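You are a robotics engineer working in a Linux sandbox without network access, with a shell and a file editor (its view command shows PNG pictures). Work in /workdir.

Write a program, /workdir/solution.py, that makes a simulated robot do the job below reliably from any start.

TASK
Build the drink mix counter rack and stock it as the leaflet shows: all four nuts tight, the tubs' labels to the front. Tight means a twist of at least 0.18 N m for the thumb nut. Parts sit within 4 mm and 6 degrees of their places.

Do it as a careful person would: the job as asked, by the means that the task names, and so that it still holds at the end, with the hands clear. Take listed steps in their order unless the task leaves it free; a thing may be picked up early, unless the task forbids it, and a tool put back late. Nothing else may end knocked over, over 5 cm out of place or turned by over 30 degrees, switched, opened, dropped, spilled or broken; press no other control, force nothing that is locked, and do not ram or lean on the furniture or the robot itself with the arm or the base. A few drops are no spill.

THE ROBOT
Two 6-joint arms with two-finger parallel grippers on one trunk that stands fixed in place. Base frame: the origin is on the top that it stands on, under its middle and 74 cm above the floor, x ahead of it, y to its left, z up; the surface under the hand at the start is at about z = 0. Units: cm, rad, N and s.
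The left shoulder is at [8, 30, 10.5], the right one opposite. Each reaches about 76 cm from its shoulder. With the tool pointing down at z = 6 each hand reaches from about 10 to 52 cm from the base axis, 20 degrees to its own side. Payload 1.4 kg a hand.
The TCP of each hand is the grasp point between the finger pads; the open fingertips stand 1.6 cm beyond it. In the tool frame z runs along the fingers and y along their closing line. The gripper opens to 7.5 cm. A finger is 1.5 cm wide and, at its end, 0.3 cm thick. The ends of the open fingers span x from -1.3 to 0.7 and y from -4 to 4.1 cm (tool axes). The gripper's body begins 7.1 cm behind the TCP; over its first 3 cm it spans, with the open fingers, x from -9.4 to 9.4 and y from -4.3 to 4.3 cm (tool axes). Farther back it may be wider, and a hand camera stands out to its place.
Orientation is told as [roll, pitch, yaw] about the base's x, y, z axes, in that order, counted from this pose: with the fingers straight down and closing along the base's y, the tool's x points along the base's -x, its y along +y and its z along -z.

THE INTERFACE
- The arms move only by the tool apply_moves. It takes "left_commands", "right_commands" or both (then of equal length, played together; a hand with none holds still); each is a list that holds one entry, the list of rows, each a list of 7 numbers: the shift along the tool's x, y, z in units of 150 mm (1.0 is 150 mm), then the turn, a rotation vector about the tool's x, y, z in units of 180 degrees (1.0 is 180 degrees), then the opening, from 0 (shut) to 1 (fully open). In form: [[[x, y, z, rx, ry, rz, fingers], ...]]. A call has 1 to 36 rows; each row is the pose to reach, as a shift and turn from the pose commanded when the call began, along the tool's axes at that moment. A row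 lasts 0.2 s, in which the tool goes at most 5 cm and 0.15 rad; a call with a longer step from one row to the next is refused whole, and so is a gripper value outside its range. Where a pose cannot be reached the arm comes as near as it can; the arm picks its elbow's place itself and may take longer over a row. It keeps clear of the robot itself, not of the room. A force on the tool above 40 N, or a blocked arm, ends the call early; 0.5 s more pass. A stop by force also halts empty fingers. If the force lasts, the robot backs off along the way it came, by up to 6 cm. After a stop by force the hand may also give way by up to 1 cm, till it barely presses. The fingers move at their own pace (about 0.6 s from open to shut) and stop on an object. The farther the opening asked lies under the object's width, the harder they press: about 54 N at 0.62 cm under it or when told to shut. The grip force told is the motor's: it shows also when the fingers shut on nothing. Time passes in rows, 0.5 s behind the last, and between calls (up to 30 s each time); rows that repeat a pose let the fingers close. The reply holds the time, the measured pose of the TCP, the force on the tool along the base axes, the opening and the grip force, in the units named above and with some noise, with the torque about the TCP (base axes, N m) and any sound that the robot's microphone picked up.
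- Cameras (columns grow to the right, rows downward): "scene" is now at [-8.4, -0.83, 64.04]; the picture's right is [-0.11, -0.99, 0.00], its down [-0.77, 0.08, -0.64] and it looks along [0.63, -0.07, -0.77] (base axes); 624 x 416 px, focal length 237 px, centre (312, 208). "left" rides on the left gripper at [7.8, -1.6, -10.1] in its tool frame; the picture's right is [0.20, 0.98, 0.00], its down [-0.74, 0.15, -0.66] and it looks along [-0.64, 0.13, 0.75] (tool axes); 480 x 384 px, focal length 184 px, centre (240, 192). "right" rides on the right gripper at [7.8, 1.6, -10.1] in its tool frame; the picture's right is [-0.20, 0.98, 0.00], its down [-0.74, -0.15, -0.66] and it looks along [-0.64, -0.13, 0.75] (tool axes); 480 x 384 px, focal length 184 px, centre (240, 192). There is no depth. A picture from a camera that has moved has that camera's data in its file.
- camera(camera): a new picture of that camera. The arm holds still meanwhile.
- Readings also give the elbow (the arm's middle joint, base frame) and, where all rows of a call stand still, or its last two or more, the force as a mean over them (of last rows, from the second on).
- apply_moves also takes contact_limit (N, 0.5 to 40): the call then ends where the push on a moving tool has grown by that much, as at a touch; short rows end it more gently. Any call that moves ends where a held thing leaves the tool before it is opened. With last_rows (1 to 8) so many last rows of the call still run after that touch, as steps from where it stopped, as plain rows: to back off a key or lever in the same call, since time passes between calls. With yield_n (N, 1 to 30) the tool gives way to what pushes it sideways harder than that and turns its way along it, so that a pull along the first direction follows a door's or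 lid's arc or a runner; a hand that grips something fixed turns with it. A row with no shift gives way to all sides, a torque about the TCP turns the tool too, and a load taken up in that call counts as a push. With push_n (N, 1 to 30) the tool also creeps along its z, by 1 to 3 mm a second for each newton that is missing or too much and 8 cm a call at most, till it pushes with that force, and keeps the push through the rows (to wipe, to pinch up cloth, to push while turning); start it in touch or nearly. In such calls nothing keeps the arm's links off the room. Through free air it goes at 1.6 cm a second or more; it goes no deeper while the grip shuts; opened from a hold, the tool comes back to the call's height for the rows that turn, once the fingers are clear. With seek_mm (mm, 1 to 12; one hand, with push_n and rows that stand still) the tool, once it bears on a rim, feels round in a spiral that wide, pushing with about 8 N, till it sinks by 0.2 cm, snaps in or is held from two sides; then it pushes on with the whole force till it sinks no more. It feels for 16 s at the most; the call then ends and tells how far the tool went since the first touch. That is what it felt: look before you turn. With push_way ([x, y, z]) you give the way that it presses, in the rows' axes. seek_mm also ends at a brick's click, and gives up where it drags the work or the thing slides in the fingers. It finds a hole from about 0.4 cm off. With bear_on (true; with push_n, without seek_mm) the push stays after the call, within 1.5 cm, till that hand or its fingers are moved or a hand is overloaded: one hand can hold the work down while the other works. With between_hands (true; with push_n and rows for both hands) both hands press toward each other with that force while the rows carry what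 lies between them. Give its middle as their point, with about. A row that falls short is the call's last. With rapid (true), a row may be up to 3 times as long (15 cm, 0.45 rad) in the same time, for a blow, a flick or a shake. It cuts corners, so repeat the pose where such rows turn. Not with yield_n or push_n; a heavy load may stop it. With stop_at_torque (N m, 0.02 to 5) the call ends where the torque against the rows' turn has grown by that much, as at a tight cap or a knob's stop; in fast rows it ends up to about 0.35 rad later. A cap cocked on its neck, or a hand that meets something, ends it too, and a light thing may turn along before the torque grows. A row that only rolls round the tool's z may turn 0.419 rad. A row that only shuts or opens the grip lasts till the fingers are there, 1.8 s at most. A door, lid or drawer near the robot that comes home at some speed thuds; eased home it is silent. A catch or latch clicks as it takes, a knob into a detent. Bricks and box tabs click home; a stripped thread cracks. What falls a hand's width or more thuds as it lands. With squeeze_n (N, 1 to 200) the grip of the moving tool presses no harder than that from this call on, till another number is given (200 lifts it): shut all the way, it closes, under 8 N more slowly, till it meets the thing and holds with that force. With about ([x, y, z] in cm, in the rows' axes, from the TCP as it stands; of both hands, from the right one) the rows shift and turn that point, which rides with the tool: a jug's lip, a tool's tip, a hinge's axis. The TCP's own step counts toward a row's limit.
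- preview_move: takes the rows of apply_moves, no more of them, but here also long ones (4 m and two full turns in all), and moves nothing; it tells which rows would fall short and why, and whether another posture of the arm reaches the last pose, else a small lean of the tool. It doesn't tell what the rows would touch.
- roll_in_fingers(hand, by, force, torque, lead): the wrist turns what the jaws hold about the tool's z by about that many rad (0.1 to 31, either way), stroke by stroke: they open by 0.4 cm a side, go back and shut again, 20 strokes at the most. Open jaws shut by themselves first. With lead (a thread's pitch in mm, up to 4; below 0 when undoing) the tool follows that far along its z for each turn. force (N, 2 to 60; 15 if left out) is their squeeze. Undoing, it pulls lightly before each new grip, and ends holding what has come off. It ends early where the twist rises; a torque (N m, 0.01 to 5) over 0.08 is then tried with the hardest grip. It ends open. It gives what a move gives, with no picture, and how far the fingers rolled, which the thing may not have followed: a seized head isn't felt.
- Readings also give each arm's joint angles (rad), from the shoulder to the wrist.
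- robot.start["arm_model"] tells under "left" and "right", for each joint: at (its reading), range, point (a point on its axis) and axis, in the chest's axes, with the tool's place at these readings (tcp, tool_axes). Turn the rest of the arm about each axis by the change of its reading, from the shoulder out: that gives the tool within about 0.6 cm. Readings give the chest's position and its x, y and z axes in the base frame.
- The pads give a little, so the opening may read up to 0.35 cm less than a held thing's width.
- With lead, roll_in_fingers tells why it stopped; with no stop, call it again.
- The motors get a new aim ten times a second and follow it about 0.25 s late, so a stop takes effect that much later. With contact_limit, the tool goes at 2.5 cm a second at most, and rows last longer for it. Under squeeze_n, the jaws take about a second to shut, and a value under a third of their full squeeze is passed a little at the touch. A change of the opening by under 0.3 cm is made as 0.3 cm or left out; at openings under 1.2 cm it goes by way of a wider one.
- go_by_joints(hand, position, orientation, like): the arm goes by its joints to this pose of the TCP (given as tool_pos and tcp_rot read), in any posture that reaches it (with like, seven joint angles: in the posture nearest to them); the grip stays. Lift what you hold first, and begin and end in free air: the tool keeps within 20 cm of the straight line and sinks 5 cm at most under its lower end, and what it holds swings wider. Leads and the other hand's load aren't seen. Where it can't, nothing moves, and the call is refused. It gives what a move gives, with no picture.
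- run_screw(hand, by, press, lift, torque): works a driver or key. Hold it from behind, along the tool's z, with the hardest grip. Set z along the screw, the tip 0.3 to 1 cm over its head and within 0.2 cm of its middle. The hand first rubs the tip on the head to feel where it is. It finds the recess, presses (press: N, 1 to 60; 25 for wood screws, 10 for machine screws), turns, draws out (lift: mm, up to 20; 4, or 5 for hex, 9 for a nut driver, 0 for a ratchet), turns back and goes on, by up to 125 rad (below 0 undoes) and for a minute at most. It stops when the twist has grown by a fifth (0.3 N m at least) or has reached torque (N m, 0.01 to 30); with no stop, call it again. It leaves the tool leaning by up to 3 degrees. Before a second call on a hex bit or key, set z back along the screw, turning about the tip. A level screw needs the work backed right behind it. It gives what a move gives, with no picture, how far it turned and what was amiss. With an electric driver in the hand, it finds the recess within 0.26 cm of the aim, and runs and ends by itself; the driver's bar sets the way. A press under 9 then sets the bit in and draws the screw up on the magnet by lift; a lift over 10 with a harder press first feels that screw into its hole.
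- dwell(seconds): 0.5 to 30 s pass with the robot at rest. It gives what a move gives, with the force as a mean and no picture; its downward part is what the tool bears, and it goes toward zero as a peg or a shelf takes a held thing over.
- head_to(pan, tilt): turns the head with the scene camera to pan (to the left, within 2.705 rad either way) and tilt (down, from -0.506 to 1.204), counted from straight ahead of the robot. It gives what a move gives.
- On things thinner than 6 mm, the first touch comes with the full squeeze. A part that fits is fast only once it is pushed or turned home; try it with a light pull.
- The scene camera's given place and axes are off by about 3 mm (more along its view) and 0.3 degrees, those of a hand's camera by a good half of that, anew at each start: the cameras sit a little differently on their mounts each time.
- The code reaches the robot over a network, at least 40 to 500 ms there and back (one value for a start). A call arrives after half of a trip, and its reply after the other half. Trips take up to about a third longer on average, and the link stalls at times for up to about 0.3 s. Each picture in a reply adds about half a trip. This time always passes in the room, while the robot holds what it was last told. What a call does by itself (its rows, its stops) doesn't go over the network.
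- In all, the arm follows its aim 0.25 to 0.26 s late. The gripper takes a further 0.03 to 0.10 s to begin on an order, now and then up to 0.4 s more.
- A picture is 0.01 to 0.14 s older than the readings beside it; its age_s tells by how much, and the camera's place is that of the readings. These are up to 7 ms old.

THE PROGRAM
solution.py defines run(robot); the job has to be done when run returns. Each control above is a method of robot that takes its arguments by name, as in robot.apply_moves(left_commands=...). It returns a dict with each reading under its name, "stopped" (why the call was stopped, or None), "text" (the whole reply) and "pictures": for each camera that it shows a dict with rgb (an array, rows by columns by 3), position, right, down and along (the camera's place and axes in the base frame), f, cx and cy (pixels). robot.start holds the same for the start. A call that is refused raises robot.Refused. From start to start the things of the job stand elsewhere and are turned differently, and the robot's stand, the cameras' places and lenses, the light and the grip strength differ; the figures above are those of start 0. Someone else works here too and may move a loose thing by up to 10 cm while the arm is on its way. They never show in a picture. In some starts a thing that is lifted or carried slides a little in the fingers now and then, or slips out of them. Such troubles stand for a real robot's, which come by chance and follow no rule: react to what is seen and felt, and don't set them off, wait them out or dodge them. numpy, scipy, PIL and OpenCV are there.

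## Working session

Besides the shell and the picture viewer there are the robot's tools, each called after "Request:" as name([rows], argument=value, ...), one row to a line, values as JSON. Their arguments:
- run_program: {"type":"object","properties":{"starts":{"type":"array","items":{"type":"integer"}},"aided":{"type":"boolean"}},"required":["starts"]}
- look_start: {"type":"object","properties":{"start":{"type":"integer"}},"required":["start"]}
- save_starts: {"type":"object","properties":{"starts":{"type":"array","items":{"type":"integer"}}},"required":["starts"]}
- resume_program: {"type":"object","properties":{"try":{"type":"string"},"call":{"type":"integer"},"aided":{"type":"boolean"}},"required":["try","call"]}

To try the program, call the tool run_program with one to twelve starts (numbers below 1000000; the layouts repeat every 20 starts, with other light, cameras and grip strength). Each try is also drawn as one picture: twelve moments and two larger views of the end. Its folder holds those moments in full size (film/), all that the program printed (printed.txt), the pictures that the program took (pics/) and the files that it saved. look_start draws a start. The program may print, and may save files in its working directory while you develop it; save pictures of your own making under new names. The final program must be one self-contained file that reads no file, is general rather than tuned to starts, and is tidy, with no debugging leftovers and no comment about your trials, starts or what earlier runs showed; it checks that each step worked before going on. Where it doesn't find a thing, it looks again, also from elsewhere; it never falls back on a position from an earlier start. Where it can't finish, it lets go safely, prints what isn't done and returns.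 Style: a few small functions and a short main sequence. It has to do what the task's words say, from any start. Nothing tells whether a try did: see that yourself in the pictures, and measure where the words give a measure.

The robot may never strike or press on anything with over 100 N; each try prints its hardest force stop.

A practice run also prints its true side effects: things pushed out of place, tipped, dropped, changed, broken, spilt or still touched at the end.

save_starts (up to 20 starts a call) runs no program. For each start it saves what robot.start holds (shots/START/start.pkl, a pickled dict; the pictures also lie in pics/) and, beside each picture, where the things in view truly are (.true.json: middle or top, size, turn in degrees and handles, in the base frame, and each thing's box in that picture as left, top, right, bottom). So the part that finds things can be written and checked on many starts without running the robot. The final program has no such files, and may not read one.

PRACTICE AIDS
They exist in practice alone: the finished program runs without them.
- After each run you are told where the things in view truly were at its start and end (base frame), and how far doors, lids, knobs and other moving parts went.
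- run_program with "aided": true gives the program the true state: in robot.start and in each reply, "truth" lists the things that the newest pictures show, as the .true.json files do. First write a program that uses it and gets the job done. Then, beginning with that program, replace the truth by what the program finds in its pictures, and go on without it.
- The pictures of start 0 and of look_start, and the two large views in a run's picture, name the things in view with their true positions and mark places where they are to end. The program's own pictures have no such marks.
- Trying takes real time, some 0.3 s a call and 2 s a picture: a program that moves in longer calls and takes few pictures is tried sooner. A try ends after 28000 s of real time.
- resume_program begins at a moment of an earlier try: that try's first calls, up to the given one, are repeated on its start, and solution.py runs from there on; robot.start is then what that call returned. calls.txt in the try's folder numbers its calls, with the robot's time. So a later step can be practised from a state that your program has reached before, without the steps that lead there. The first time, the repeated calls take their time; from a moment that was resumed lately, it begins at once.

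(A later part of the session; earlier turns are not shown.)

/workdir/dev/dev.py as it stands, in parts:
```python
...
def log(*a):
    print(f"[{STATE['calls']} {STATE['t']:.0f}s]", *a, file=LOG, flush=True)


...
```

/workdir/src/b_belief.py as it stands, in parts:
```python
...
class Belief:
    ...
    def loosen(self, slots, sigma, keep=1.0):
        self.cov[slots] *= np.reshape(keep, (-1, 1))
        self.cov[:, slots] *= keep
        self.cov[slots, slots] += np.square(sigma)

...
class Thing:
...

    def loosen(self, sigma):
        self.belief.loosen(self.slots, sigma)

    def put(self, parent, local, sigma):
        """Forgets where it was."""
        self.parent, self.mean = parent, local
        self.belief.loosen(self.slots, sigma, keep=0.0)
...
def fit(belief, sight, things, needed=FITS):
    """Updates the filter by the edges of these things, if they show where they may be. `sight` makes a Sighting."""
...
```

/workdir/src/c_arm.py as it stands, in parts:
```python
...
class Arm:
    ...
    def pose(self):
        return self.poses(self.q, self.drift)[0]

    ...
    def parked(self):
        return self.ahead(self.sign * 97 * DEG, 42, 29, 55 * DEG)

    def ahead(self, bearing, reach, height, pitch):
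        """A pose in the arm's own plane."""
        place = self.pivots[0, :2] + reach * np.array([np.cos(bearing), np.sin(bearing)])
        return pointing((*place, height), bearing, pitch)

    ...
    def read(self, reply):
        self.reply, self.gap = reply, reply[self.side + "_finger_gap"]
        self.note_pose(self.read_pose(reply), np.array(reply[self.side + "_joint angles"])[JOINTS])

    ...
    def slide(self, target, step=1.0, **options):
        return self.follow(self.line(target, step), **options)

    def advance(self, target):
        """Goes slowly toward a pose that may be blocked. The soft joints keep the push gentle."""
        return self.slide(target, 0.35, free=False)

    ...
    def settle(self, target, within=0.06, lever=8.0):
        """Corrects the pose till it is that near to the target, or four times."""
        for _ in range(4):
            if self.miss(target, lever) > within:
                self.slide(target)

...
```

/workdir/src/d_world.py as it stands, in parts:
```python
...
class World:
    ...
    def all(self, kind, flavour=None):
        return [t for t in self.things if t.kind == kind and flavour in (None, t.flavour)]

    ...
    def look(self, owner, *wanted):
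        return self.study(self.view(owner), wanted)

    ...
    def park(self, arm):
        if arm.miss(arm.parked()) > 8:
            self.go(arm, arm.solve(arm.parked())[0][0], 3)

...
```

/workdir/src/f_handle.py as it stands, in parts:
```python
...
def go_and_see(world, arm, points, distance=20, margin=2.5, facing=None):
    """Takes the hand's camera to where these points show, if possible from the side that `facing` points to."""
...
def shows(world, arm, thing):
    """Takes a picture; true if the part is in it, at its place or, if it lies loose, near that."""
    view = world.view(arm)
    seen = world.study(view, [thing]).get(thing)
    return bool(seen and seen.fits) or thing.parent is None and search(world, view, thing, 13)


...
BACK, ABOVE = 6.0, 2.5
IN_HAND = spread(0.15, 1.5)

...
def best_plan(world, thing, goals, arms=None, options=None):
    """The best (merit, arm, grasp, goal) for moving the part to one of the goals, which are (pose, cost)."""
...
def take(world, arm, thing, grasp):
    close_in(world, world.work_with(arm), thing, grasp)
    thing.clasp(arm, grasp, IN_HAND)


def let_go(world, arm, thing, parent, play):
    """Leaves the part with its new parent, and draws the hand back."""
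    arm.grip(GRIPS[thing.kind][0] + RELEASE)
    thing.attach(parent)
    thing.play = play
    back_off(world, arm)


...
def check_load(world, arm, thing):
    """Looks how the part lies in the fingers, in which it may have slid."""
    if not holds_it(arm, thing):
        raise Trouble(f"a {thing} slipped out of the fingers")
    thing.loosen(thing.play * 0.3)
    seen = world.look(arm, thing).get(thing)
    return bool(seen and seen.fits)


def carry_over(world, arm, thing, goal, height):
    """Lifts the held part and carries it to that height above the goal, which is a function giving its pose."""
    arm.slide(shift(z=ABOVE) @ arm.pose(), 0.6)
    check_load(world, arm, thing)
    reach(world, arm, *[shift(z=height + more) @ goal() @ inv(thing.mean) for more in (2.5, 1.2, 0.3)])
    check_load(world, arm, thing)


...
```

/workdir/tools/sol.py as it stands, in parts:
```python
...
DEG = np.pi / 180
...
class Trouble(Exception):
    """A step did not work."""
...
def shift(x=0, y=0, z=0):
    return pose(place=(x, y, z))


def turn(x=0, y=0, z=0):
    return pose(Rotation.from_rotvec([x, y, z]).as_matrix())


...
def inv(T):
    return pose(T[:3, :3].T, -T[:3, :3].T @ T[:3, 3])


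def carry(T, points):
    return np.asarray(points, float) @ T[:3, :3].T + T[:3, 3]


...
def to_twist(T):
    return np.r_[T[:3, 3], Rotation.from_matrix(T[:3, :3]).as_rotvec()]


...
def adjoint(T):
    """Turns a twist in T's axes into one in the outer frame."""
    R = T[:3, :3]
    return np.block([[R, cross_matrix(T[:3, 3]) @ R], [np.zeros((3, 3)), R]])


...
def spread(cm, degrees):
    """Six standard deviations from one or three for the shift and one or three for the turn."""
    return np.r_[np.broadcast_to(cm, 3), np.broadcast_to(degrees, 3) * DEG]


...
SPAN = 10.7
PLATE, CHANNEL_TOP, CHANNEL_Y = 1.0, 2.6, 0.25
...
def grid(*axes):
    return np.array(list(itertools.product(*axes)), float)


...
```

```bash
cd /workdir && cat src/g_steps.py src/h_build.py dev/dev.py dev/x5.py tools/build.sh
```

```text
# ---------------------------------------------------------------- the steps

def look_around(world):
    """Swings the arms aside, finds the parts and calibrates both arms by them."""
    for arm in world.arms:
        arm.slide(arm.ahead(arm.bearing(arm.pose()[:3, 3]), 24, 22, 32 * DEG), 3)
        arm.travel(arm.solve([arm.ahead(arm.sign * 80 * DEG, 24, 24, 36 * DEG), arm.parked()])[0], 3.8)
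    missing = survey(world, expect_parts(world))
    base, holder = world.all("base")[0], world.all("holder")[0]
    if base.lost or holder.lost:
        raise Trouble("the base or the frames are not to be found")
    if Colours(world, world.view(world.head)).front_shows(base) < 0:
        base.put(None, base.pose() @ turn(z=np.pi), ON_TABLE)
    world.fence()
    for arm in world.arms:
        calibrate(world, arm)
    if missing and sweep(world, missing):
        raise Trouble("not all parts are to be found")


def stud_top(side, level):
    """In the base's frame."""
    y, z = STEPS[level]
    return np.array([side * SPAN, CHANNEL_Y + y, PLATE + z + STUD])


def nut_room(arm, places):
    """The room left in the arm's joints with a nut upright over these stud tops."""
    return arm.solve([pointing(place + [0, 0, 2.6], arm.bearing(place)) for place in places])[1]


def base_gaps(world, ways, without):
    """How near the base comes to anything at these (x, y, yaw)."""
    points = SHAPES["base"].middles[SHAPES["base"].middles[:, 2] < 1.2][::2]
    balls = np.array([carry(planar(*way), points) for way in ways])
    return world.gaps(np.pad(balls, ((0, 0), (0, 0), (0, 1))), without)


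def choose_site(world, base):
    """Where the rack faces the robot, stands free, and has each stud and channel within a hand's reach."""
    sites = grid(np.arange(15, 28, 1.5), np.arange(-21, 22, 1.5), np.array([-100, -90, -80]) * DEG)
    poses, nuts, shelves = np.array([planar(*site) for site in sites]), world.all("nut"), world.all("shelf")
    studs = np.concatenate([carry(T, [stud_top(side, level) for side in (-1, 1) for level in STEPS]) for T in poses])
    room = np.max([nut_room(arm, studs) for arm in world.arms], axis=0).reshape(-1, 4).min(1)
    for side in (-1, 1):
        tools = poses @ shift(side * SPAN, 0, 3) @ touching((0, 0, 10), 1.4, 90, 30)
        room = np.minimum(room, world.left.solve(tools)[1])
    fixed, loose = base_gaps(world, sites, [base, *nuts, *shelves]), base_gaps(world, sites, [base, *nuts])
    merit = (np.minimum(room / DEG, 6) + np.minimum(fixed, 3) + 2 * np.clip(loose, 0, 2)
             - 0.1 * abs(sites[:, 0] - 21) - 6 * abs(sites[:, 2] + np.pi / 2))
    merit[(room < 1.5 * DEG) | (fixed < 1)] = -np.inf
    if merit.max() == -np.inf:
        raise Trouble("there is no room to build the rack")
    return sites[merit.argmax()]


def base_way(world, base, site):
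    """Poses along a free way for sliding the base; nuts, and if need be shelves and tubs, are to be cleared off it."""
    start, weights = np.r_[base.place()[:2], site[2] + wrap(yaw_of(base.pose()) - site[2])], np.array([1, 1, 14])
    nodes = np.linspace(start, site, 500) + RANDOM.normal(size=(500, 3)) * [4, 5, 0.25]
    for kinds, margin in itertools.product((["nut"], ["nut", "shelf"], ["nut", "shelf", "tub"]), (1.8, 1.0)):
        without = [t for t in world.things if t.kind in kinds or t is base]
        if base_gaps(world, [site], without)[0] > 0.8:
            corners = find_way(start, site, nodes, weights, lambda ways: base_gaps(world, ways, without), margin)
            if corners is not None:
                return np.array([planar(*way) for a, b in zip(corners, corners[1:])
                                 for way in np.linspace(a, b, int(norm((b - a) * weights)) + 2)[1:]])
    raise Trouble("there is no free way for the base")


def clear_way(world, base, way):
    """Sets aside what lies in the base's way. Nuts go to the arm that will need them."""
    swept = np.concatenate([carry(T, base.shape.points) for T in [*way[::2], way[-1]]])
    near_site = KDTree(carry(way[-1], base.shape.points)[:, :2])

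    def in_way(thing):
        points = carry(thing.pose(), thing.shape.points)[:, :2]
        beside_rack = thing.kind == "nut" and near_site.query(points)[0].min() < 2.5
        return beside_rack or KDTree(swept[:, :2]).query(points)[0].min() < (1.5 if thing.kind == "nut" else 0.8)

    loose = [t for t in world.things if t.kind in ("nut", "shelf", "tub") and not t.lost]
    for thing in sorted(filter(in_way, loose), key=lambda t: t.place()[1]):
        ready = sum(nearer_arm(world, t.place()) is world.right and not in_way(t) for t in world.all("nut"))
        needed = sum(carry(way[-1], stud_top(side, level))[1] < 3 for side in (-1, 1) for level in STEPS)
        for user in world.arms[::-1] if thing.kind != "nut" or ready < needed else world.arms:
            spots = free_spots(world, thing, user, swept)
            plan = best_plan(world, thing, spots) if spots else [-np.inf] * 4
            if plan[0] > -np.inf:
                break
        move_on_table(world, thing, plan)


def sliding_grasps(world, arm, base, way):
    """For each grasp of a channel: its merit, the grasp, which of the way's poses it reaches, and the arm's balls."""
    gap = GRIPS["base"][0] + RELEASE
    for grasp, cost in grasps("base"):
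        taking = ease(world, arm, base, base.pose() @ grasp)[0]
        if taking > -np.inf:
            Q, room = arm.solve(np.r_[[base.pose()], way] @ grasp)
            good = (room[1:] > 0.12) & (abs(np.diff(Q, axis=0)).max(1) < 0.4)
            good &= world.clearance(arm, Q[1:], gap, [base], bare=True) > 0.8
            yield taking - cost, grasp, good, arm.balls(Q[1:], gap)[:, ::2]


def plan_drag(world, base, way):
    """A grasp for each hand, one on either channel, and how many of the way's poses they reach together."""
    best = (-np.inf, 0, None)
    for left, right in itertools.product(*[list(sliding_grasps(world, arm, base, way)) for arm in world.arms]):
        (x, y), good = left[1][:2, 3] + right[1][:2, 3], left[2] & right[2]
        merit = left[0] + right[0] - abs(y) / 6
        if abs(x) < 1 and merit + np.argmin(np.r_[good, False]) > best[0]:
            count = np.argmin(np.r_[good & (ball_gaps(left[3], right[3]) > 4), False])
            best = max(best, (merit + count, count, (left[1], right[1])), key=lambda option: option[0])
    if best[1] < min(3, len(way)):
        raise Trouble("the hands cannot slide the base on")
    return best[1:]


def pulling(tool, lag):
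    """The command under which the soft arm keeps this tool pose while its tip is held back by that much."""
    at = shift(*tool[:3, 3])
    return shift(*lag) @ shift(z=0.2 * norm(lag)) @ at @ turn(*np.cross(lag, [0, 0, 1]) / 26) @ inv(at) @ tool


def drag(world, base, way):
    """Slides the heavy base with both hands, as far along the way as one grip allows."""
    count, holds = plan_drag(world, base, way)
    world.park(world.right)
    for arm, grasp in zip(world.arms, holds):
        close_in(world, arm, base, grasp)
    holds, lags = inv(base.pose()) @ [arm.pose() for arm in world.arms], np.zeros((2, 3))
    for k, goal in enumerate([*way[1:count:2], *[way[count - 1]] * 4]):
        aims = {arm: arm.solve(pulling(goal @ hold, lag), arm.q)[0] for arm, hold, lag in zip(world.arms, holds, lags)}
        stopped = move(aims)
        places = np.array([arm.pose()[:3, 3] for arm in world.arms])
        misses = ((goal @ holds)[:, :3, 3] - places) * [1, 1, 0]
        held = all(holds_it(arm, base) for arm in world.arms)
        if stopped or not held or abs(misses).max() > 6 or 2 * k >= count and abs(misses).max() < 0.3:
            break
        across = (places[0] - places[1]) / norm(places[0] - places[1])
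        lags += misses
        lags -= np.outer([0.5, -0.5], across) * ((lags[0] - lags[1]) @ across)
        lags /= max(1, norm(lags, axis=1).max() / 7)
    now, then = places[0] - places[1], holds[0, :3, 3] - holds[1, :3, 3]
    reached = planar(*places.mean(0)[:2], np.arctan2(now[1], now[0]) - np.arctan2(then[1], then[0]))
    move({arm: [arm.q] for arm in world.arms})
    base.put(None, reached @ shift(*-holds[:, :2, 3].mean(0)), ON_TABLE * 1.5)
    for arm in world.arms:
        arm.grip(GRIPS["base"][0] + RELEASE)
    for arm in world.arms:
        back_off(world, arm)
    if not shows(world, world.right, base):
        find_again(world, base)


def set_base(world):
    base = world.all("base")[0]
    site = choose_site(world, base)
    for _ in range(8):
        if norm(base.place()[:2] - site[:2]) < 0.8 and abs(wrap(yaw_of(base.pose()) - site[2])) < 4 * DEG:
            base.placed = True
            return
        way = base_way(world, base, site)
        clear_way(world, base, way)
        drag(world, base, way)
    raise Trouble("the base does not get to its place")


# ---------------------------------------------------------------- fitting the parts

def offset(thing, goal):
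    """How the part lies against the goal, as a twist in the goal's axes."""
    return to_twist(inv(goal) @ thing.pose())


def seat(world, arm, thing, goal, depth):
    """Lowers the held part into a fit that deep. Where it lands on the rim, it is lifted and aimed anew."""
    aim = np.zeros(6)
    for _ in range(10):
        def tool(height):
            return goal() @ shift(z=height) @ from_twist(aim) @ inv(thing.mean)

        arm.slide(tool(depth + 0.9))
        check_load(world, arm, thing)
        arm.settle(tool(depth + 0.5), 0.15)
        log("   hover", offset(thing, goal()) / spread(1, 1))
        arm.advance(tool(depth - 1.0))
        check_load(world, arm, thing)
        off = offset(thing, goal())
        log("   down ", off / spread(1, 1))
        if off[2] < depth - 0.4:
            arm.advance(shift(z=-off[2] - 0.3) @ arm.pose())
            check_load(world, arm, thing)
            log("   in   ", offset(thing, goal()) / spread(1, 1))
            return
        aim -= 0.5 * off * [1, 1, 0, 0, 0, 1]
        arm.advance(shift(z=0.7) @ arm.pose())
    raise Trouble(f"a {thing} does not go in")


IN_CHANNEL = spread((0.08, 0.1, 0.03), (0.15, 0.6, 0.4))


def fit_frame(world, side):
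    base, local = world.all("base")[0], shift(side * SPAN, CHANNEL_Y, PLATE)
    frame = next(t for t in world.all("frame") if not t.placed)
    merit, arm, grasp, _ = best_plan(world, frame, [(base.pose() @ local, 0)])
    if merit == -np.inf:
        raise Trouble("neither hand can set a frame")
    take(world, arm, frame, grasp)
    carry_over(world, arm, frame, lambda: base.pose() @ local, CHANNEL_TOP - PLATE)
    seat(world, arm, frame, lambda: base.pose() @ local, CHANNEL_TOP - PLATE)
    let_go(world, arm, frame, base, IN_CHANNEL)
    frame.put(base, local, IN_CHANNEL)
    frame.placed = shows(world, arm, frame)
    log("   end  ", offset(frame, base.pose() @ local) / spread(1, 1), frame.placed)


# ================================================================ DEV
import time, pickle, os
KINDS = {"counter rack base": "base", "side frame": "frame", "header sign": "sign", "small shelf": "shelf",
         "thumb nut": "nut", "lemon drink mix tub": "tub", "orange drink mix tub": "tub", "frame holder": "holder"}
np.set_printoptions(precision=2, suppress=True, linewidth=170)


def truth_list(truth):
    out = []
    for e in truth:
        k = KINDS.get(e["name"])
        if k:
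            c = np.array(e["centre"], float)
            T = planar(c[0], c[1], e["yaw"] * DEG, c[2] - e["size"][2] / 2)
            out.append((k, e["name"].split()[0] if k == "tub" else None, T, e))
    return out


def overlay(view, seen, name, scale=2, gamma=0.7):
    im = cv2.resize((255 * (view.rgb[:, :, ::-1] / 255.) ** gamma).astype(np.uint8), None, fx=scale, fy=scale, interpolation=cv2.INTER_CUBIC)
    for t, s in seen.items():
        s.update()
        col = (0, 255, 0) if s.fits else (0, 0, 255)
        for p, d in zip(s.pixels, s.tangents):
            a, b = ((p + 0.5 + k * d * 0.6) * scale - 0.5 for k in (-1, 1))
            cv2.line(im, tuple(np.rint(a * 16).astype(int)), tuple(np.rint(b * 16).astype(int)), col, 1, cv2.LINE_AA, 4)
    cs, _ = cv2.findContours(np.uint8(~view.free), cv2.RETR_LIST, cv2.CHAIN_APPROX_SIMPLE)
    cv2.polylines(im, [c * scale for c in cs], True, (255, 0, 255), 1)
    cv2.imwrite(name, im)
    return im


import sys, types, traceback
_mod = sys.modules.setdefault("soldev", types.ModuleType("soldev"))
for _c in (World, Belief, Thing, Head, Arm, Lens, Shape):
    _c.__module__ = "soldev"; setattr(_mod, _c.__name__, _c)
LOG = open("dev.txt", "w") if os.path.basename(os.getcwd())[:1].isdigit() else open(os.devnull, "w")
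STATE = dict(calls=0, pics=0, world=None, t=0, truth=None)


def log(*a):
    print(f"[{STATE['calls']} {STATE['t']:.0f}s]", *a, file=LOG, flush=True)


class Spy:
    def __init__(self, robot):
        self._r, self.start, self.Refused = robot, robot.start, robot.Refused

    def __getattr__(self, name):
        if name.startswith("_"): raise AttributeError(name)
        def call(**k):
            r = getattr(self._r, name)(**k)
            STATE["calls"] += 1
            STATE["t"] = r.get("t", STATE["t"])
            if r.get("truth"): STATE["truth"] = r["truth"]
            side = "left" if "left_commands" in k or k.get("hand") == "left" else "right"
            opts = {a: b for a, b in k.items() if "commands" not in a}
            if "out of reach" in r.get("text", "") or r.get("stopped") or name == "roll_in_fingers" or "push_n" in k or "sound" in r.get("text", "").lower():
                log("  CALL", name, opts, r.get("stopped"), r.get(side + "_ft_force"), r.get(side + "_torque"), r.get(side + "_finger_gap"),
                    {a: b for a, b in r.items() if not a.startswith(("left", "right", "chest", "head", "truth", "text", "pictures", "stopped", "taken")) and a != "t"})
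            return r
        return call


def errors(world, things):
    """Estimate minus truth, against the base where there is one."""
    if not STATE["truth"]: return ""
    TL, out = truth_list(STATE["truth"]), []
    for t in things:
        c = [(norm(np.array(e["centre"]) - carry(t.pose(), (0, 0, e["size"][2] / 2))), i) for i, (k, fl, T, e) in enumerate(TL) if k == t.kind]
        if c:
            e = TL[min(c)[1]][3]
            d = carry(t.pose(), (0, 0, e["size"][2] / 2)) - e["centre"]
            out.append(f"{t.kind}{d} y{wrap(yaw_of(t.pose()) - e['yaw'] * DEG) / DEG:.0f} t{lean_of(t.pose()) / DEG:.1f}/{e.get('tilt')}")
    return " ".join(out)


_study = World.study
def study(self, view, wanted=()):
    c0 = view.owner.camera_pose()
    seen = _study(self, view, wanted)
    e = to_twist(inv(c0) @ view.owner.camera_pose())
    STATE["pics"] += 1
    overlay(view, seen, f"o{STATE['pics']:03d}.jpg")
    tot = sum(s.count for s in seen.values()) or 1
    log(f"  o{STATE['pics']} {view.owner.side} d{norm(e[:3]):.2f},{norm(e[3:]) / DEG:.2f} fit {sum(s.count for s in seen.values() if s.fits)}/{tot}",
        " ".join(f"{t.kind}:{seen[t].count}:{seen[t].quality:.2f}" for t in seen if t in wanted or not seen[t].fits and seen[t].count > 45),
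        errors(self, [*wanted, *self.all("base")]) if wanted else "")
    return seen
World.study = study


MOVES = open("moves.txt", "w") if LOG.name == "dev.txt" else LOG
_move = move
def move(aims, **options):
    r = _move(aims, **options)
    for self, rows in aims.items():
        want = self.poses(rows[-1])[0]
        T, k = self.pose(), self.side
        print(f"[{STATE['calls']} {STATE['t']:.0f}s] {k[0]} n{len(rows)} at{T[:3, 3]} tilt{lean_of(T @ DOWN) / DEG:.1f} cmd-meas{want[:3, 3] - T[:3, 3]} dq{np.round((rows[-1] - self.q) / DEG, 1)} F{self.reply[k + '_ft_force']} T{self.reply[k + '_torque']} gap{self.gap}",
              *options.values(), "STOP" if r else "", file=MOVES, flush=True)
    return r


def traced(name):
    f = globals()[name]
    def g(*a, **k):
        log(name, *[x.side if isinstance(x, Arm) else f"{x}@{x.place()}" if isinstance(x, Thing) else x for x in a if isinstance(x, (Arm, Thing, str, int))])
        try:
            r = f(*a, **k)
        except Trouble as e:
            log("  TROUBLE in", name, e); raise
        if isinstance(r, np.ndarray) and r.size < 7 or isinstance(r, (bool, float)): log("  ->", r)
        return r
    globals()[name] = g


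def checkpoint(world, name):
    robot = world.robot
    for o in (world, *world.arms): o.robot = None
    pickle.dump((world, STATE, robot.start["head pan, tilt"]), open(f"state_{name}.pkl", "wb"))
    for o in (world, *world.arms): o.robot = robot
    log("CHECKPOINT", name); print("checkpoint", name, STATE["calls"], STATE["t"])


def restore(robot, path):
    world, state, pan = pickle.load(open(path, "rb"))
    STATE.update(state)
    spy = Spy(robot); spy.start = {**robot.start, "head pan, tilt": pan}
    for o in (world, *world.arms): o.robot = spy
    for t in world.things: t.shape = SHAPES[t.kind]
    if "t" in robot.start and "left_tool_pos" in robot.start:
        for a in world.arms:
            lead = a.lead; a.read(robot.start); a.lead = lead
    return world


for _n in "close_in let_go move_on_table find_again search drag choose_site calibrate sweep carry_over seat".split():
    if _n in globals(): traced(_n)
def run(robot):
    w = restore(robot, '/workdir/runs/016_start100/state_base.pkl')
    try:
        for side in (1, -1):
            fit_frame(w, side); checkpoint(w, f'frame{side}')
    except Exception:
        traceback.print_exc(file=sys.stdout, limit=-3); checkpoint(w, 'fail')
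#!/bin/bash
# build.sh [dev files...] -> solution.py
cd /workdir
cat src/[a-z]_*.py "$@" > solution.py
cp solution.py tools/sol.py
```

```bash
cd /workdir && ls runs | tail -5 && ls runs/020_start100 | head -50 && cat runs/020_start100/dev.txt | cut -c1-260 | head -70
```

```text
018_start105
018_start112
018_start117
019_start105
020_start100
calls.txt
dev.txt
film
film.png
moves.txt
o036.jpg
o037.jpg
o038.jpg
o039.jpg
o040.jpg
o041.jpg
o042.jpg
o043.jpg
o044.jpg
o045.jpg
o046.jpg
o047.jpg
o048.jpg
o049.jpg
o050.jpg
o051.jpg
pics
printed.txt
solution.py
state_fail.pkl
state_frame1.pkl
[136 301s] close_in right frame@[41.93  6.43  0.92]
[139 305s]   o36 right d0.04,0.12 fit 790/790 frame:141:0.66 frame[-0.03  0.25 -0.09] y0 t0.3/0 base[-0.05  0.14  0.03] y1 t0.1/0
[141 307s]   o37 right d0.10,0.19 fit 684/684 frame:147:0.61 frame[-0.03  0.25 -0.09] y0 t0.3/0 base[-0.05  0.14  0.03] y1 t0.1/0
[149 317s] carry_over right frame@[41.93  6.42  0.91]
[151 319s]   o38 right d0.10,0.14 fit 552/552 frame:73:0.74 frame[-0.1   0.29 -0.17] y-0 t2.0/2 base[-0.05  0.14  0.04] y1 t0.1/0
[153 324s]   o39 right d0.02,0.16 fit 1151/1151 frame:77:0.68 frame[-0.12  0.15 -0.1 ] y-1 t0.5/1 base[-0.05  0.15  0.05] y1 t0.1/0
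[153 324s] seat right frame@[ 19.66 -12.84   4.7 ]
[155 326s]   o40 right d0.04,0.14 fit 1113/1113 frame:77:0.62 frame[-0.06  0.22 -0.11] y-1 t0.4/1 base[-0.03  0.16  0.05] y1 t0.1/0
[156 327s]    hover [ 0.03  0.1   2.15  0.2   0.02 -0.17]
[158 329s]   o41 right d0.03,0.11 fit 1080/1080 frame:52:0.63 frame[-0.08  0.15 -0.11] y-1 t1.3/1 base[-0.03  0.17  0.06] y1 t0.2/0
[158 329s]    down  [-0.26  0.27  1.47  0.74  0.84 -0.29]
[161 332s]   o42 right d0.01,0.16 fit 1117/1117 frame:77:0.56 frame[-0.08  0.24 -0.05] y-1 t0.4/1 base[-0.03  0.17  0.06] y1 t0.2/0
[161 332s]    hover [ 0.19 -0.18  2.12 -0.18 -0.59  0.36]
[163 335s]   o43 right d0.05,0.19 fit 996/1112 tub:58:0.53 tub:58:0.53 frame:77:0.75 frame[-0.03  0.13 -0.08] y-0 t0.9/1 base[-0.03  0.16  0.07] y1 t0.2/0
[163 335s]    down  [ 0.08 -0.09  1.39  0.03  0.67  0.09]
[166 338s]   o44 right d0.01,0.12 fit 1127/1127 frame:77:0.65 frame[-0.05  0.25 -0.08] y-1 t0.3/1 base[-0.03  0.16  0.07] y1 t0.2/0
[168 341s]    hover [ 0.19 -0.1   2.11  0.08 -0.07  0.26]
[170 342s]   o45 right d0.03,0.13 fit 1115/1115 frame:78:0.72 frame[-0.12  0.18 -0.09] y-0 t0.8/2 base[-0.03  0.16  0.07] y1 t0.2/0
[170 342s]    down  [ 0.07 -0.01  1.28  0.39  0.36  0.03]
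[173 345s]   o46 right d0.04,0.13 fit 1120/1120 frame:78:0.60 frame[-0.03  0.21 -0.05] y-1 t0.3/2 base[-0.03  0.16  0.07] y1 t0.3/0
[177 350s]    hover [ 0.17 -0.15  2.1  -0.05 -0.08  0.47]
[179 352s]   o47 right d0.03,0.11 fit 1113/1113 frame:79:0.70 frame[-0.05  0.21 -0.12] y-1 t0.3/2 base[-0.03  0.15  0.07] y1 t0.3/0
[179 352s]    down  [ 0.01  0.12  1.15  0.19 -0.07 -0.32]
[181 354s]   o48 right d0.03,0.10 fit 904/1099 holder:195:0.54 frame:73:0.66 frame[-0.13  0.19 -0.18] y-1 t1.4/5 base[-0.03  0.15  0.08] y1 t0.3/0
[181 354s]    in    [ 0.03  0.74  0.6   1.35 -0.19 -0.41]
[181 354s] let_go right frame@[ 20.52 -12.5    1.62] base@[19.77 -1.74  0.08]
[184 358s]   o49 right d0.01,0.08 fit 1063/1216 frame:126:0.48 frame[-0.63  0.11 -0.77] y1 t0.3/5 base[-0.03  0.15  0.08] y1 t0.3/0
[184 358s]    end   [0. 0. 0. 0. 0. 0.] False
[184 358s] CHECKPOINT frame1
[184 358s] close_in right frame@[ 19.78 -12.45   1.03]
[187 362s]   o50 right d0.02,0.09 fit 1196/1341 frame:145:0.42 frame[-0.64  0.11 -0.78] y1 t0.3/5 base[-0.03  0.15  0.07] y1 t0.3/0
[187 362s] find_again frame@[ 19.78 -12.45   1.03]
[189 364s]   o51 right d0.03,0.14 fit 1272/1272  
[189 364s] search frame@[ 19.78 -12.45   1.03] 16
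[189 364s] CHECKPOINT fail
```

View /workdir/start0/pics/000_scene.png

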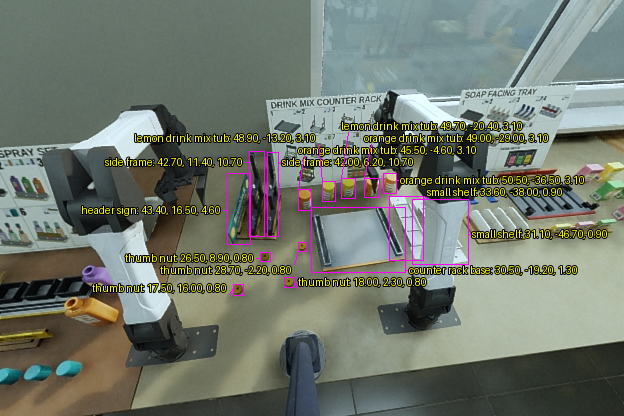

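```bash
cd /workdir && ls runs/020_start100/pics runs/020_start100/film; cat runs/020_start100/moves.txt | cut -c1-230 | sed -n 12,40p; cat tools/mont.py; ls tools
```

```text
runs/020_start100/film:
00_0s.png
01_24s.png
02_44s.png
03_77s.png
04_99s.png
05_119s.png
06_143s.png
07_173s.png
08_214s.png
09_267s.png
10_317s.png
11_365s.png

runs/020_start100/pics:
165_right.json
165_right.png
171_right.json
171_right.png
173_right.json
173_right.png
184_right.json
184_right.png
186_right.json
186_right.png
188_right.json
188_right.png
191_right.json
191_right.png
194_right.json
194_right.png
197_right.json
197_right.png
200_right.json
200_right.png
204_right.json
204_right.png
207_right.json
207_right.png
213_right.json
213_right.png
216_right.json
216_right.png
219_right.json
219_right.png
222_right.json
222_right.png
224_right.json
224_right.png
[148 316s] r n1 at[42.13  6.39 10.52] tilt35.0 cmd-meas[ 0.08 -0.14 -0.6 ] dq[-0.2  0.4  0.5 -0.3 -0.5 -0.3] F[-3.1, -4.6, -1.5] T[0.04, -0.04, -0.03] gap2.81 
[149 317s] r n1 at[42.13  6.42 10.52] tilt34.9 cmd-meas[ 0.15 -0.21 -0.57] dq[-0.2  0.3  0.6 -0.4 -0.2 -0.3] F[-0.3, -0.5, 0.4] T[-0.04, -0.01, 0.01] gap1.17 200 
[150 319s] r n5 at[41.86  6.37 12.21] tilt33.4 cmd-meas[ 0.43 -0.11  0.56] dq[-0.1 -0.4 -0.3 -0.4  0.7 -0.2] F[-4.6, -5.6, -6.1] T[0.06, -0.01, -0.01] gap1.17 
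[152 324s] r n15 at[ 19.98 -12.93  14.38] tilt34.6 cmd-meas[0.06 0.3  0.46] dq[ 0.1 -0.  -0.9  0.   0.1 -0.2] F[1.5, 2.1, -1.8] T[0.02, 0.07, -0.02] gap1.17 
[154 326s] r n2 at[ 20.01 -12.58  13.38] tilt34.6 cmd-meas[-0.11 -0.02 -0.19] dq[-0.  -0.4  0.7 -0.4 -0.2 -0. ] F[-0.5, 1.8, 0.2] T[-0.06, 0.06, -0.06] gap1.17 
[156 327s] r n1 at[ 20.09 -12.63  12.85] tilt34.6 cmd-meas[ 0.1  -0.11 -0.03] dq[-0.1 -0.4  0.4 -0.3  0.1  0.1] F[-0.8, 1.2, -0.9] T[-0.03, 0.08, 0.0] gap1.17 
[157 329s] r n5 at[ 20.23 -12.55  12.09] tilt35.2 cmd-meas[-0.3  -0.01 -0.83] dq[ 0.1  0.   1.6 -1.2 -0.7  0. ] F[-3.0, 0.0, 9.5] T[-0.18, 0.49, -0.11] gap1.17 
[159 331s] r n2 at[ 20.14 -12.34  12.35] tilt34.6 cmd-meas[-0.02 -0.07  0.48] dq[-0.2 -0.3 -0.9  0.9 -0.2 -0.2] F[-0.7, -1.5, -3.8] T[0.02, 0.02, -0.03] gap1.17 
[160 332s] r n1 at[ 19.91 -12.68  12.85] tilt34.2 cmd-meas[-0.13 -0.01  0.62] dq[-0.1 -1.  -0.7  0.6 -0.4 -0.2] F[0.2, -1.8, -4.6] T[0.02, -0.02, -0.02] gap1.17 
[162 335s] r n5 at[ 19.91 -12.86  12.05] tilt34.5 cmd-meas[ 0.03  0.05 -0.78] dq[ 0.   0.2  1.6 -1.7 -0.2 -0. ] F[-1.0, 1.8, 5.1] T[-0.21, 0.44, 0.0] gap1.17 
[164 337s] r n2 at[ 20.02 -12.85  12.77] tilt34.4 cmd-meas[-0.01  0.01  0.03] dq[ 0.1  0.4 -0.4  0.3 -0.1 -0.2] F[-0.5, -0.2, -3.7] T[0.0, 0.03, -0.04] gap1.17 
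[165 338s] r n1 at[ 20.16 -12.71  13.2 ] tilt34.5 cmd-meas[-0.17  0.03  0.05] dq[ 0.5  0.4 -0.4  0.6  0.3  0.1] F[0.6, -0.7, -3.5] T[0.05, 0.06, 0.02] gap1.17 
[167 340s] r n1 at[ 19.91 -12.67  13.02] tilt34.1 cmd-meas[-0.14 -0.03 -0.26] dq[ 0.1 -0.5  0.9 -0.6 -0.1 -0.2] F[1.3, 0.2, 0.6] T[-0.02, 0.05, 0.01] gap1.17 
[168 341s] r n1 at[ 19.89 -12.8   12.81] tilt34.3 cmd-meas[-0.    0.05 -0.  ] dq[ 0.2 -0.2  0.2 -0.3  0.3 -0.1] F[-0.5, 1.9, 0.3] T[-0.01, 0.06, -0.01] gap1.17 
[169 342s] r n5 at[ 19.93 -12.77  11.96] tilt34.5 cmd-meas[-0.18  0.16 -1.  ] dq[ 0.1  0.7  1.6 -1.6 -0.6  0. ] F[0.8, 0.3, 7.0] T[-0.21, 0.54, -0.05] gap1.19 
[171 344s] r n2 at[ 19.87 -12.84  12.39] tilt34.1 cmd-meas[0.05 0.12 0.24] dq[ 0.   0.3 -0.7  0.3 -0.2 -0.2] F[-1.2, -1.4, -3.0] T[0.0, 0.03, -0.04] gap1.17 
[172 345s] r n1 at[ 19.88 -12.76  12.98] tilt33.9 cmd-meas[0.12 0.08 0.24] dq[ 0.3  0.5 -0.8  0.5  0.5  0. ] F[0.4, -2.1, -3.8] T[0.05, 0.03, 0.01] gap1.17 
[174 347s] r n1 at[ 20.05 -12.73  13.06] tilt34.6 cmd-meas[-0.08  0.01 -0.26] dq[ 0.  -0.4  0.9 -0.8 -0.1 -0.3] F[1.1, 0.5, -1.5] T[-0.02, 0.09, 0.03] gap1.17 
[175 348s] r n1 at[ 19.86 -12.54  12.89] tilt34.0 cmd-meas[-0.14 -0.08 -0.15] dq[ 0.5 -0.4  0.6 -0.2  0.1 -0.2] F[-0.2, 1.6, -0.4] T[0.0, 0.03, -0.06] gap1.17 
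[176 349s] r n1 at[ 20.01 -12.63  12.61] tilt34.3 cmd-meas[-0.03 -0.05 -0.12] dq[-0.   0.1  0.2  0.   0.1  0.1] F[0.3, -0.3, -0.9] T[0.0, 0.05, 0.05] gap1.17 
[177 350s] r n1 at[ 19.86 -12.76  12.78] tilt34.2 cmd-meas[-0.11  0.19  0.27] dq[ 0.2 -0.1 -0.5  0.2 -0.2  0.2] F[-0.1, 1.0, -2.9] T[-0.02, 0.04, -0.03] gap1.17 
[178 352s] r n5 at[ 20.08 -12.66  11.79] tilt34.7 cmd-meas[-0.17 -0.02 -0.8 ] dq[ 0.1  0.1  1.6 -1.4 -0.3 -0.3] F[0.6, 0.3, 6.4] T[-0.16, 0.57, -0.04] gap1.19 
[180 354s] r n5 at[ 20.47 -12.63  11.25] tilt35.9 cmd-meas[-0.49  0.02 -1.1 ] dq[ 0.1  0.2  2.  -1.4 -1.4  0.2] F[-0.4, -0.5, 7.1] T[-0.25, 0.44, 0.01] gap1.19 
[182 356s] r n1 at[ 20.47 -12.64  10.68] tilt36.0 cmd-meas[-0.48  0.01 -0.53] dq[ 0.1  0.5  0.4  0.1 -1.4 -0. ] F[0.3, -0.4, 0.6] T[-0.03, 0.01, 0.01] gap1.87 200 
[183 358s] r n6 at[ 20.61 -12.35  15.33] tilt36.6 cmd-meas[-0.16 -0.22 -0.17] dq[-0.2  0.4 -0.2  0.8 -0.6 -0.5] F[1.5, -2.6, -1.8] T[0.03, -0.01, 0.01] gap1.87 
[185 360s] r n1 at[ 20.69 -12.41  15.34] tilt36.7 cmd-meas[-0.06  0.05 -0.02] dq[-0.2  0.4 -0.4  0.2 -0.5 -0.4] F[0.1, -0.6, -1.3] T[0.02, 0.01, 0.01] gap2.77 200 
[186 362s] r n4 at[ 17.02 -12.4   15.74] tilt30.9 cmd-meas[-0.28  0.08  0.05] dq[-0.2  0.4 -0.6  0.5 -1.2 -0.4] F[-0.1, -1.4, -0.8] T[0.02, -0.06, 0.0] gap2.77 
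[188 364s] r n5 at[ 17.03 -14.24  16.51] tilt19.4 cmd-meas[ 0.05 -0.05 -0.31] dq[-0.3 -0.1  0.8 -0.5 -0.2  0. ] F[-0.8, 2.0, 1.3] T[-0.01, -0.02, -0.02] gap2.77 
import sys,cv2,numpy as np
# usage: mont.py out cols scale files...
out,cols,sc=sys.argv[1],int(sys.argv[2]),float(sys.argv[3])
ims=[]
for f in sys.argv[4:]:
    crop=None
    if ':' in f: f,c=f.split(':');crop=[int(v) for v in c.split(',')]
    im=cv2.imread(f)
    if crop: im=im[crop[1]:crop[3],crop[0]:crop[2]]
    im=cv2.resize(im,None,fx=sc,fy=sc,interpolation=cv2.INTER_CUBIC if sc>1 else cv2.INTER_AREA)
    cv2.putText(im,'/'.join(f.split('/')[-3::2])[-32:],(3,12),0,0.4,(0,255,255),1)
    ims.append(im)
h=max(i.shape[0] for i in ims);w=max(i.shape[1] for i in ims)
rows=(len(ims)+cols-1)//cols
M=np.zeros((rows*h,cols*w,3),np.uint8)
for k,i in enumerate(ims): M[k//cols*h:k//cols*h+i.shape[0],k%cols*w:k%cols*w+i.shape[1]]=i
cv2.imwrite(out,M)
b1.py
b2.py
b3.py
b4.py
b5.py
b6.py
b7.py
build.sh
e1.py
e2.py
e3.py
e4.py
explib.py
kin.py
layouts.py
ld.py
models0.py
mont.py
showlog.py
sol.py
t1.py
t10.py
t11.py
t12.py
t2.py
t3.py
t4.py
t5.py
t6.py
t7.py
t8.py
t9.py
vis0.py
vis1.py
zoom.py
```

View /workdir/runs/020_start100/film.png

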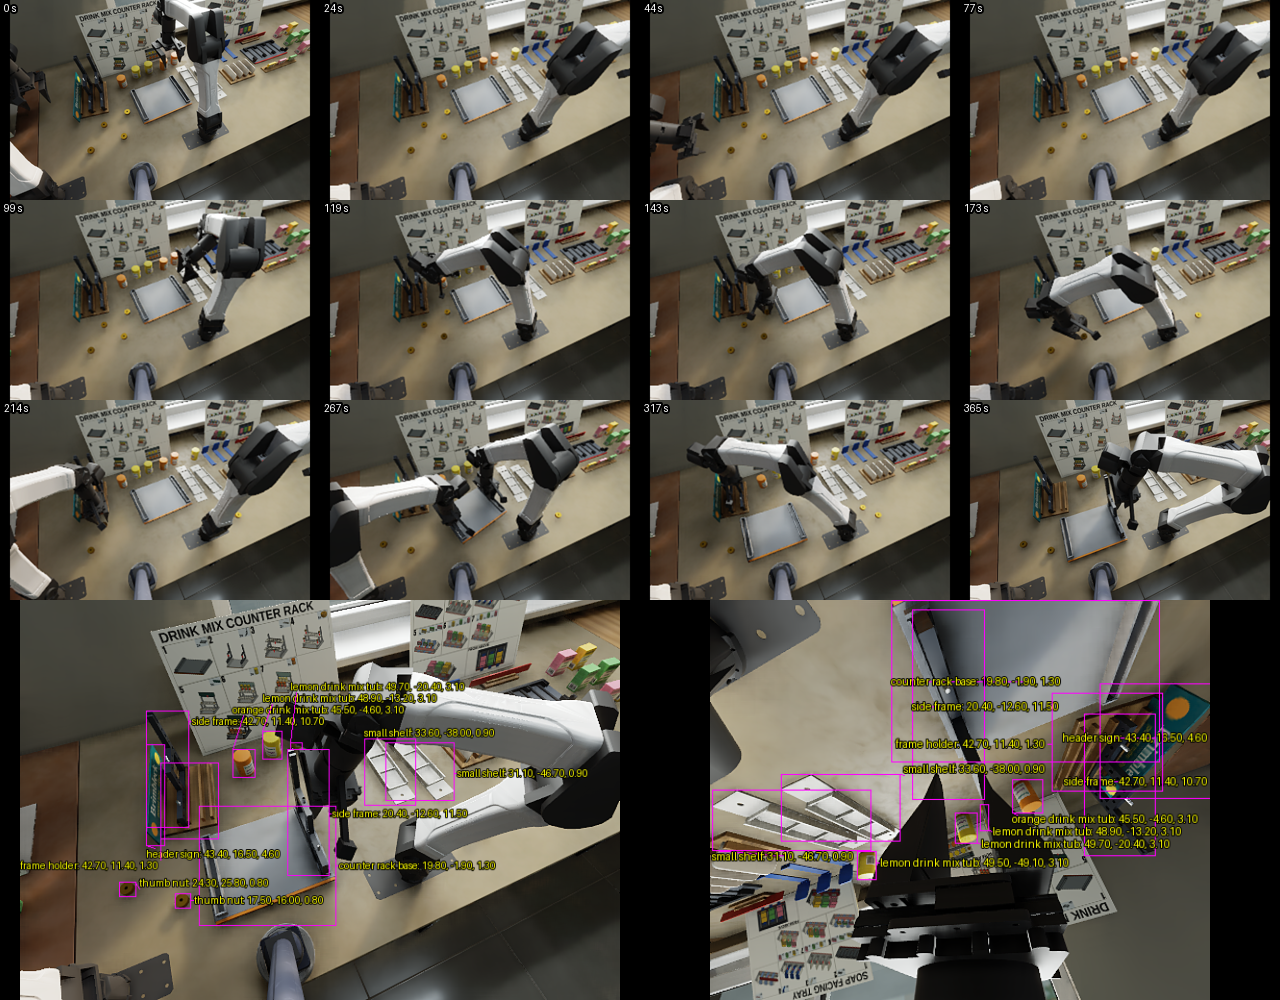

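```bash
cd /workdir && python - <<'EOF'
import re
p='src/b_belief.py'; s=open(p).read()
s=s.replace('''    def loosen(self, sigma):
        self.belief.loosen(self.slots, sigma)

    def put''','''    def loosen(self, sigma):
        """It may have moved: about the fingers' pads if it is held, else about its own origin."""
        root = (adjoint(inv(self.mean)) if isinstance(self.parent, Arm) else np.eye(6)) * sigma
        self.belief.cov[np.ix_(self.slots, self.slots)] += root @ root.T

    def put''')
open(p,'w').write(s)
p='src/f_handle.py'; s=open(p).read()
s=s.replace("IN_HAND = spread(0.15, 1.5)","IN_HAND = spread((0.2, 0.08, 0.2), (1.2, 3, 1.2))")
s=s.replace('''    thing.loosen(thing.play * 0.3)
    seen = world.look(arm, thing).get(thing)
    return bool(seen and seen.fits)
''','''    thing.loosen(thing.play * 0.3)
    other = world.other(arm)
    seen = [world.look(eye, thing).get(thing) for eye in ([arm] if other.is_parked() else [other, arm])]
    return any(s and s.fits for s in seen)
''')
open(p,'w').write(s)
p='src/d_world.py'; s=open(p).read()
s=s.replace("        if arm.miss(arm.parked()) > 8:\n","        if not arm.is_parked():\n")
open(p,'w').write(s)
p='src/c_arm.py'; s=open(p).read()
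s=s.replace('''    def ahead(self''','''    def is_parked(self):
        return self.miss(self.parked()) < 8

    def ahead(self''')
open(p,'w').write(s)
EOF
cat > src/h_build.py <<'EOF'


# ---------------------------------------------------------------- fitting the parts

def offset(thing, goal):
    """How the part lies against the goal, as a twist in the goal's axes."""
    return to_twist(inv(goal) @ thing.pose())


def about(point, motion):
    return shift(*point) @ motion @ shift(*-np.array(point))


def watch(world, arm, points, facing):
    """Brings the other hand's camera to where it sees these points of the work."""
    go_and_see(world, world.other(arm), points, 19, 3, facing)


def enter(world, arm, thing, goal, corner, rim):
    """Lowers the held part till that corner of it is in its fit. `goal` gives the part's pose with the corner on the
    rim. Where it lands beside the fit, it is lifted and aimed anew."""
    for _ in range(8):
        def tool(height):
            return shift(z=height) @ goal() @ inv(thing.mean)

        def miss():
            return carry(thing.pose(), corner) - carry(goal(), corner)

        arm.slide(tool(0.8))
        check_load(world, arm, thing)
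        arm.settle(tool(0.5), 0.12)
        log("   hover", miss(), offset(thing, goal()) / spread(1, 1))
        arm.advance(tool(-rim))
        check_load(world, arm, thing)
        log("   down ", miss(), offset(thing, goal()) / spread(1, 1))
        if miss()[2] < -0.4 * rim:
            return
        arm.advance(shift(z=0.7) @ arm.pose())
    raise Trouble(f"a {thing} does not go in")


IN_CHANNEL = spread((0.08, 0.1, 0.03), (0.15, 0.6, 0.4))


def fit_frame(world, side):
    base, local = world.all("base")[0], shift(side * SPAN, CHANNEL_Y, PLATE)
    frame = next(t for t in world.all("frame") if not t.placed)
    merit, arm, grasp, _ = best_plan(world, frame, [(base.pose() @ local, 0)])
    if merit == -np.inf:
        raise Trouble("neither hand can set a frame")
    depth, corner = CHANNEL_TOP - PLATE, (0, 8.5, 0)

    def goal(y=0.0, z=0.0, tilt=0.0):
        return base.pose() @ local @ shift(0, y, z) @ about(corner, turn(x=-tilt * DEG))

    take(world, arm, frame, grasp)
    carry_over(world, arm, frame, lambda: goal(-0.8, depth, 4.5), 0)
    watch(world, arm, carry(goal(), grid([0], (-8, -4, 0, 4, 8), (2, 5))), -side * base.pose()[:3, 0])
    enter(world, arm, frame, lambda: goal(-0.8, depth, 4.5), corner, 1.0)
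    for y, z, tilt in ((0.6, 0.7, 4.5), (0.5, 0.2, 0), (0, -0.6, 0)):
        arm.advance(goal(y, z, tilt) @ inv(frame.mean))
        check_load(world, arm, frame)
        log("   step ", offset(frame, goal()) / spread(1, 1))
    let_go(world, arm, frame, base, IN_CHANNEL)
    frame.put(base, local, IN_CHANNEL)
    frame.placed = shows(world, world.other(arm), frame)
    log("   end  ", offset(frame, goal()) / spread(1, 1), frame.placed)
EOF
sed -i 's/carry_over seat"/carry_over enter"/' dev/dev.py
tools/build.sh dev/dev.py dev/x5.py
```

```text
(no output)
```

Request:
resume_program(try="016_start100", call=134, aided=true)

```text
start 100: the program ran to its end; ended at 419 s after 76 calls; force stops 0; side effects: none; picture: runs/021_start100/film.png
truly, at the start (base frame, cm): counter rack base middle [30.5, -19.2, 1.3], turned -87.0 degrees; side frame middle [42.7, 11.4, 10.7], turned -98.0 degrees; side frame middle [42.0, 6.2, 10.7], turned -98.0 degrees; header sign middle [43.4, 16.5, 4.6], turned -8.0 degrees; small shelf middle [33.6, -38.0, 0.9], turned 0.0 degrees; orange drink mix tub middle [45.5, -4.6, 3.1], turned -54.0 degrees; orange drink mix tub middle [49.0, -29.0, 3.1], turned -50.0 degrees; orange drink mix tub middle [50.5, -36.5, 3.1], turned -105.0 degrees; small shelf middle [31.1, -46.7, 0.9], turned 4.0 degrees; lemon drink mix tub middle [48.9, -13.2, 3.1], turned -133.0 degrees; lemon drink mix tub middle [49.7, -20.4, 3.1], turned -77.0 degrees; lemon drink mix tub middle [49.5, -49.1, 3.1], turned 76.0 degrees; thumb nut middle [17.5, 16.0, 0.8], turned -64.0 degrees; thumb nut middle [26.5, 8.9, 0.8], turned -77.0 degrees; thumb nut middle [18.0, 2.3, 0.8], turned -60.0 degrees; thumb nut middle [28.7, -2.2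, 0.8], turned -77.0 degrees
truly, at the end (base frame, cm): counter rack base middle [19.8, -1.9, 1.3], turned -92.0 degrees; side frame middle [20.4, 8.8, 10.7], turned -91.0 degrees; side frame middle [19.8, -12.6, 10.7], turned -92.0 degrees; header sign middle [43.4, 16.5, 4.6], turned -8.0 degrees; orange drink mix tub middle [45.5, -4.6, 3.1], turned -54.0 degrees; orange drink mix tub middle [49.0, -29.0, 3.1], turned -50.0 degrees; orange drink mix tub middle [50.5, -36.5, 3.1], turned -105.0 degrees; small shelf middle [31.1, -46.7, 0.9], turned 4.0 degrees; lemon drink mix tub middle [48.9, -13.2, 3.1], turned -133.0 degrees; lemon drink mix tub middle [49.7, -20.4, 3.1], turned -77.0 degrees; lemon drink mix tub middle [49.5, -49.1, 3.1], turned 76.0 degrees; thumb nut middle [17.5, 16.0, 0.8], turned -64.0 degrees; thumb nut middle [24.3, 25.8, 0.8], turned -78.0 degrees; thumb nut middle [13.7, -43.9, 0.8], turned -65.0 degrees; frame holder middle [42.7, 11.4, 1.3], turned -98.0 degrees; purple spray bottle middle [21.4, 48.2, 5.9], turned -94.0 degrees
checkpoint frame1 172 355.5
checkpoint frame-1 210 418.6
```

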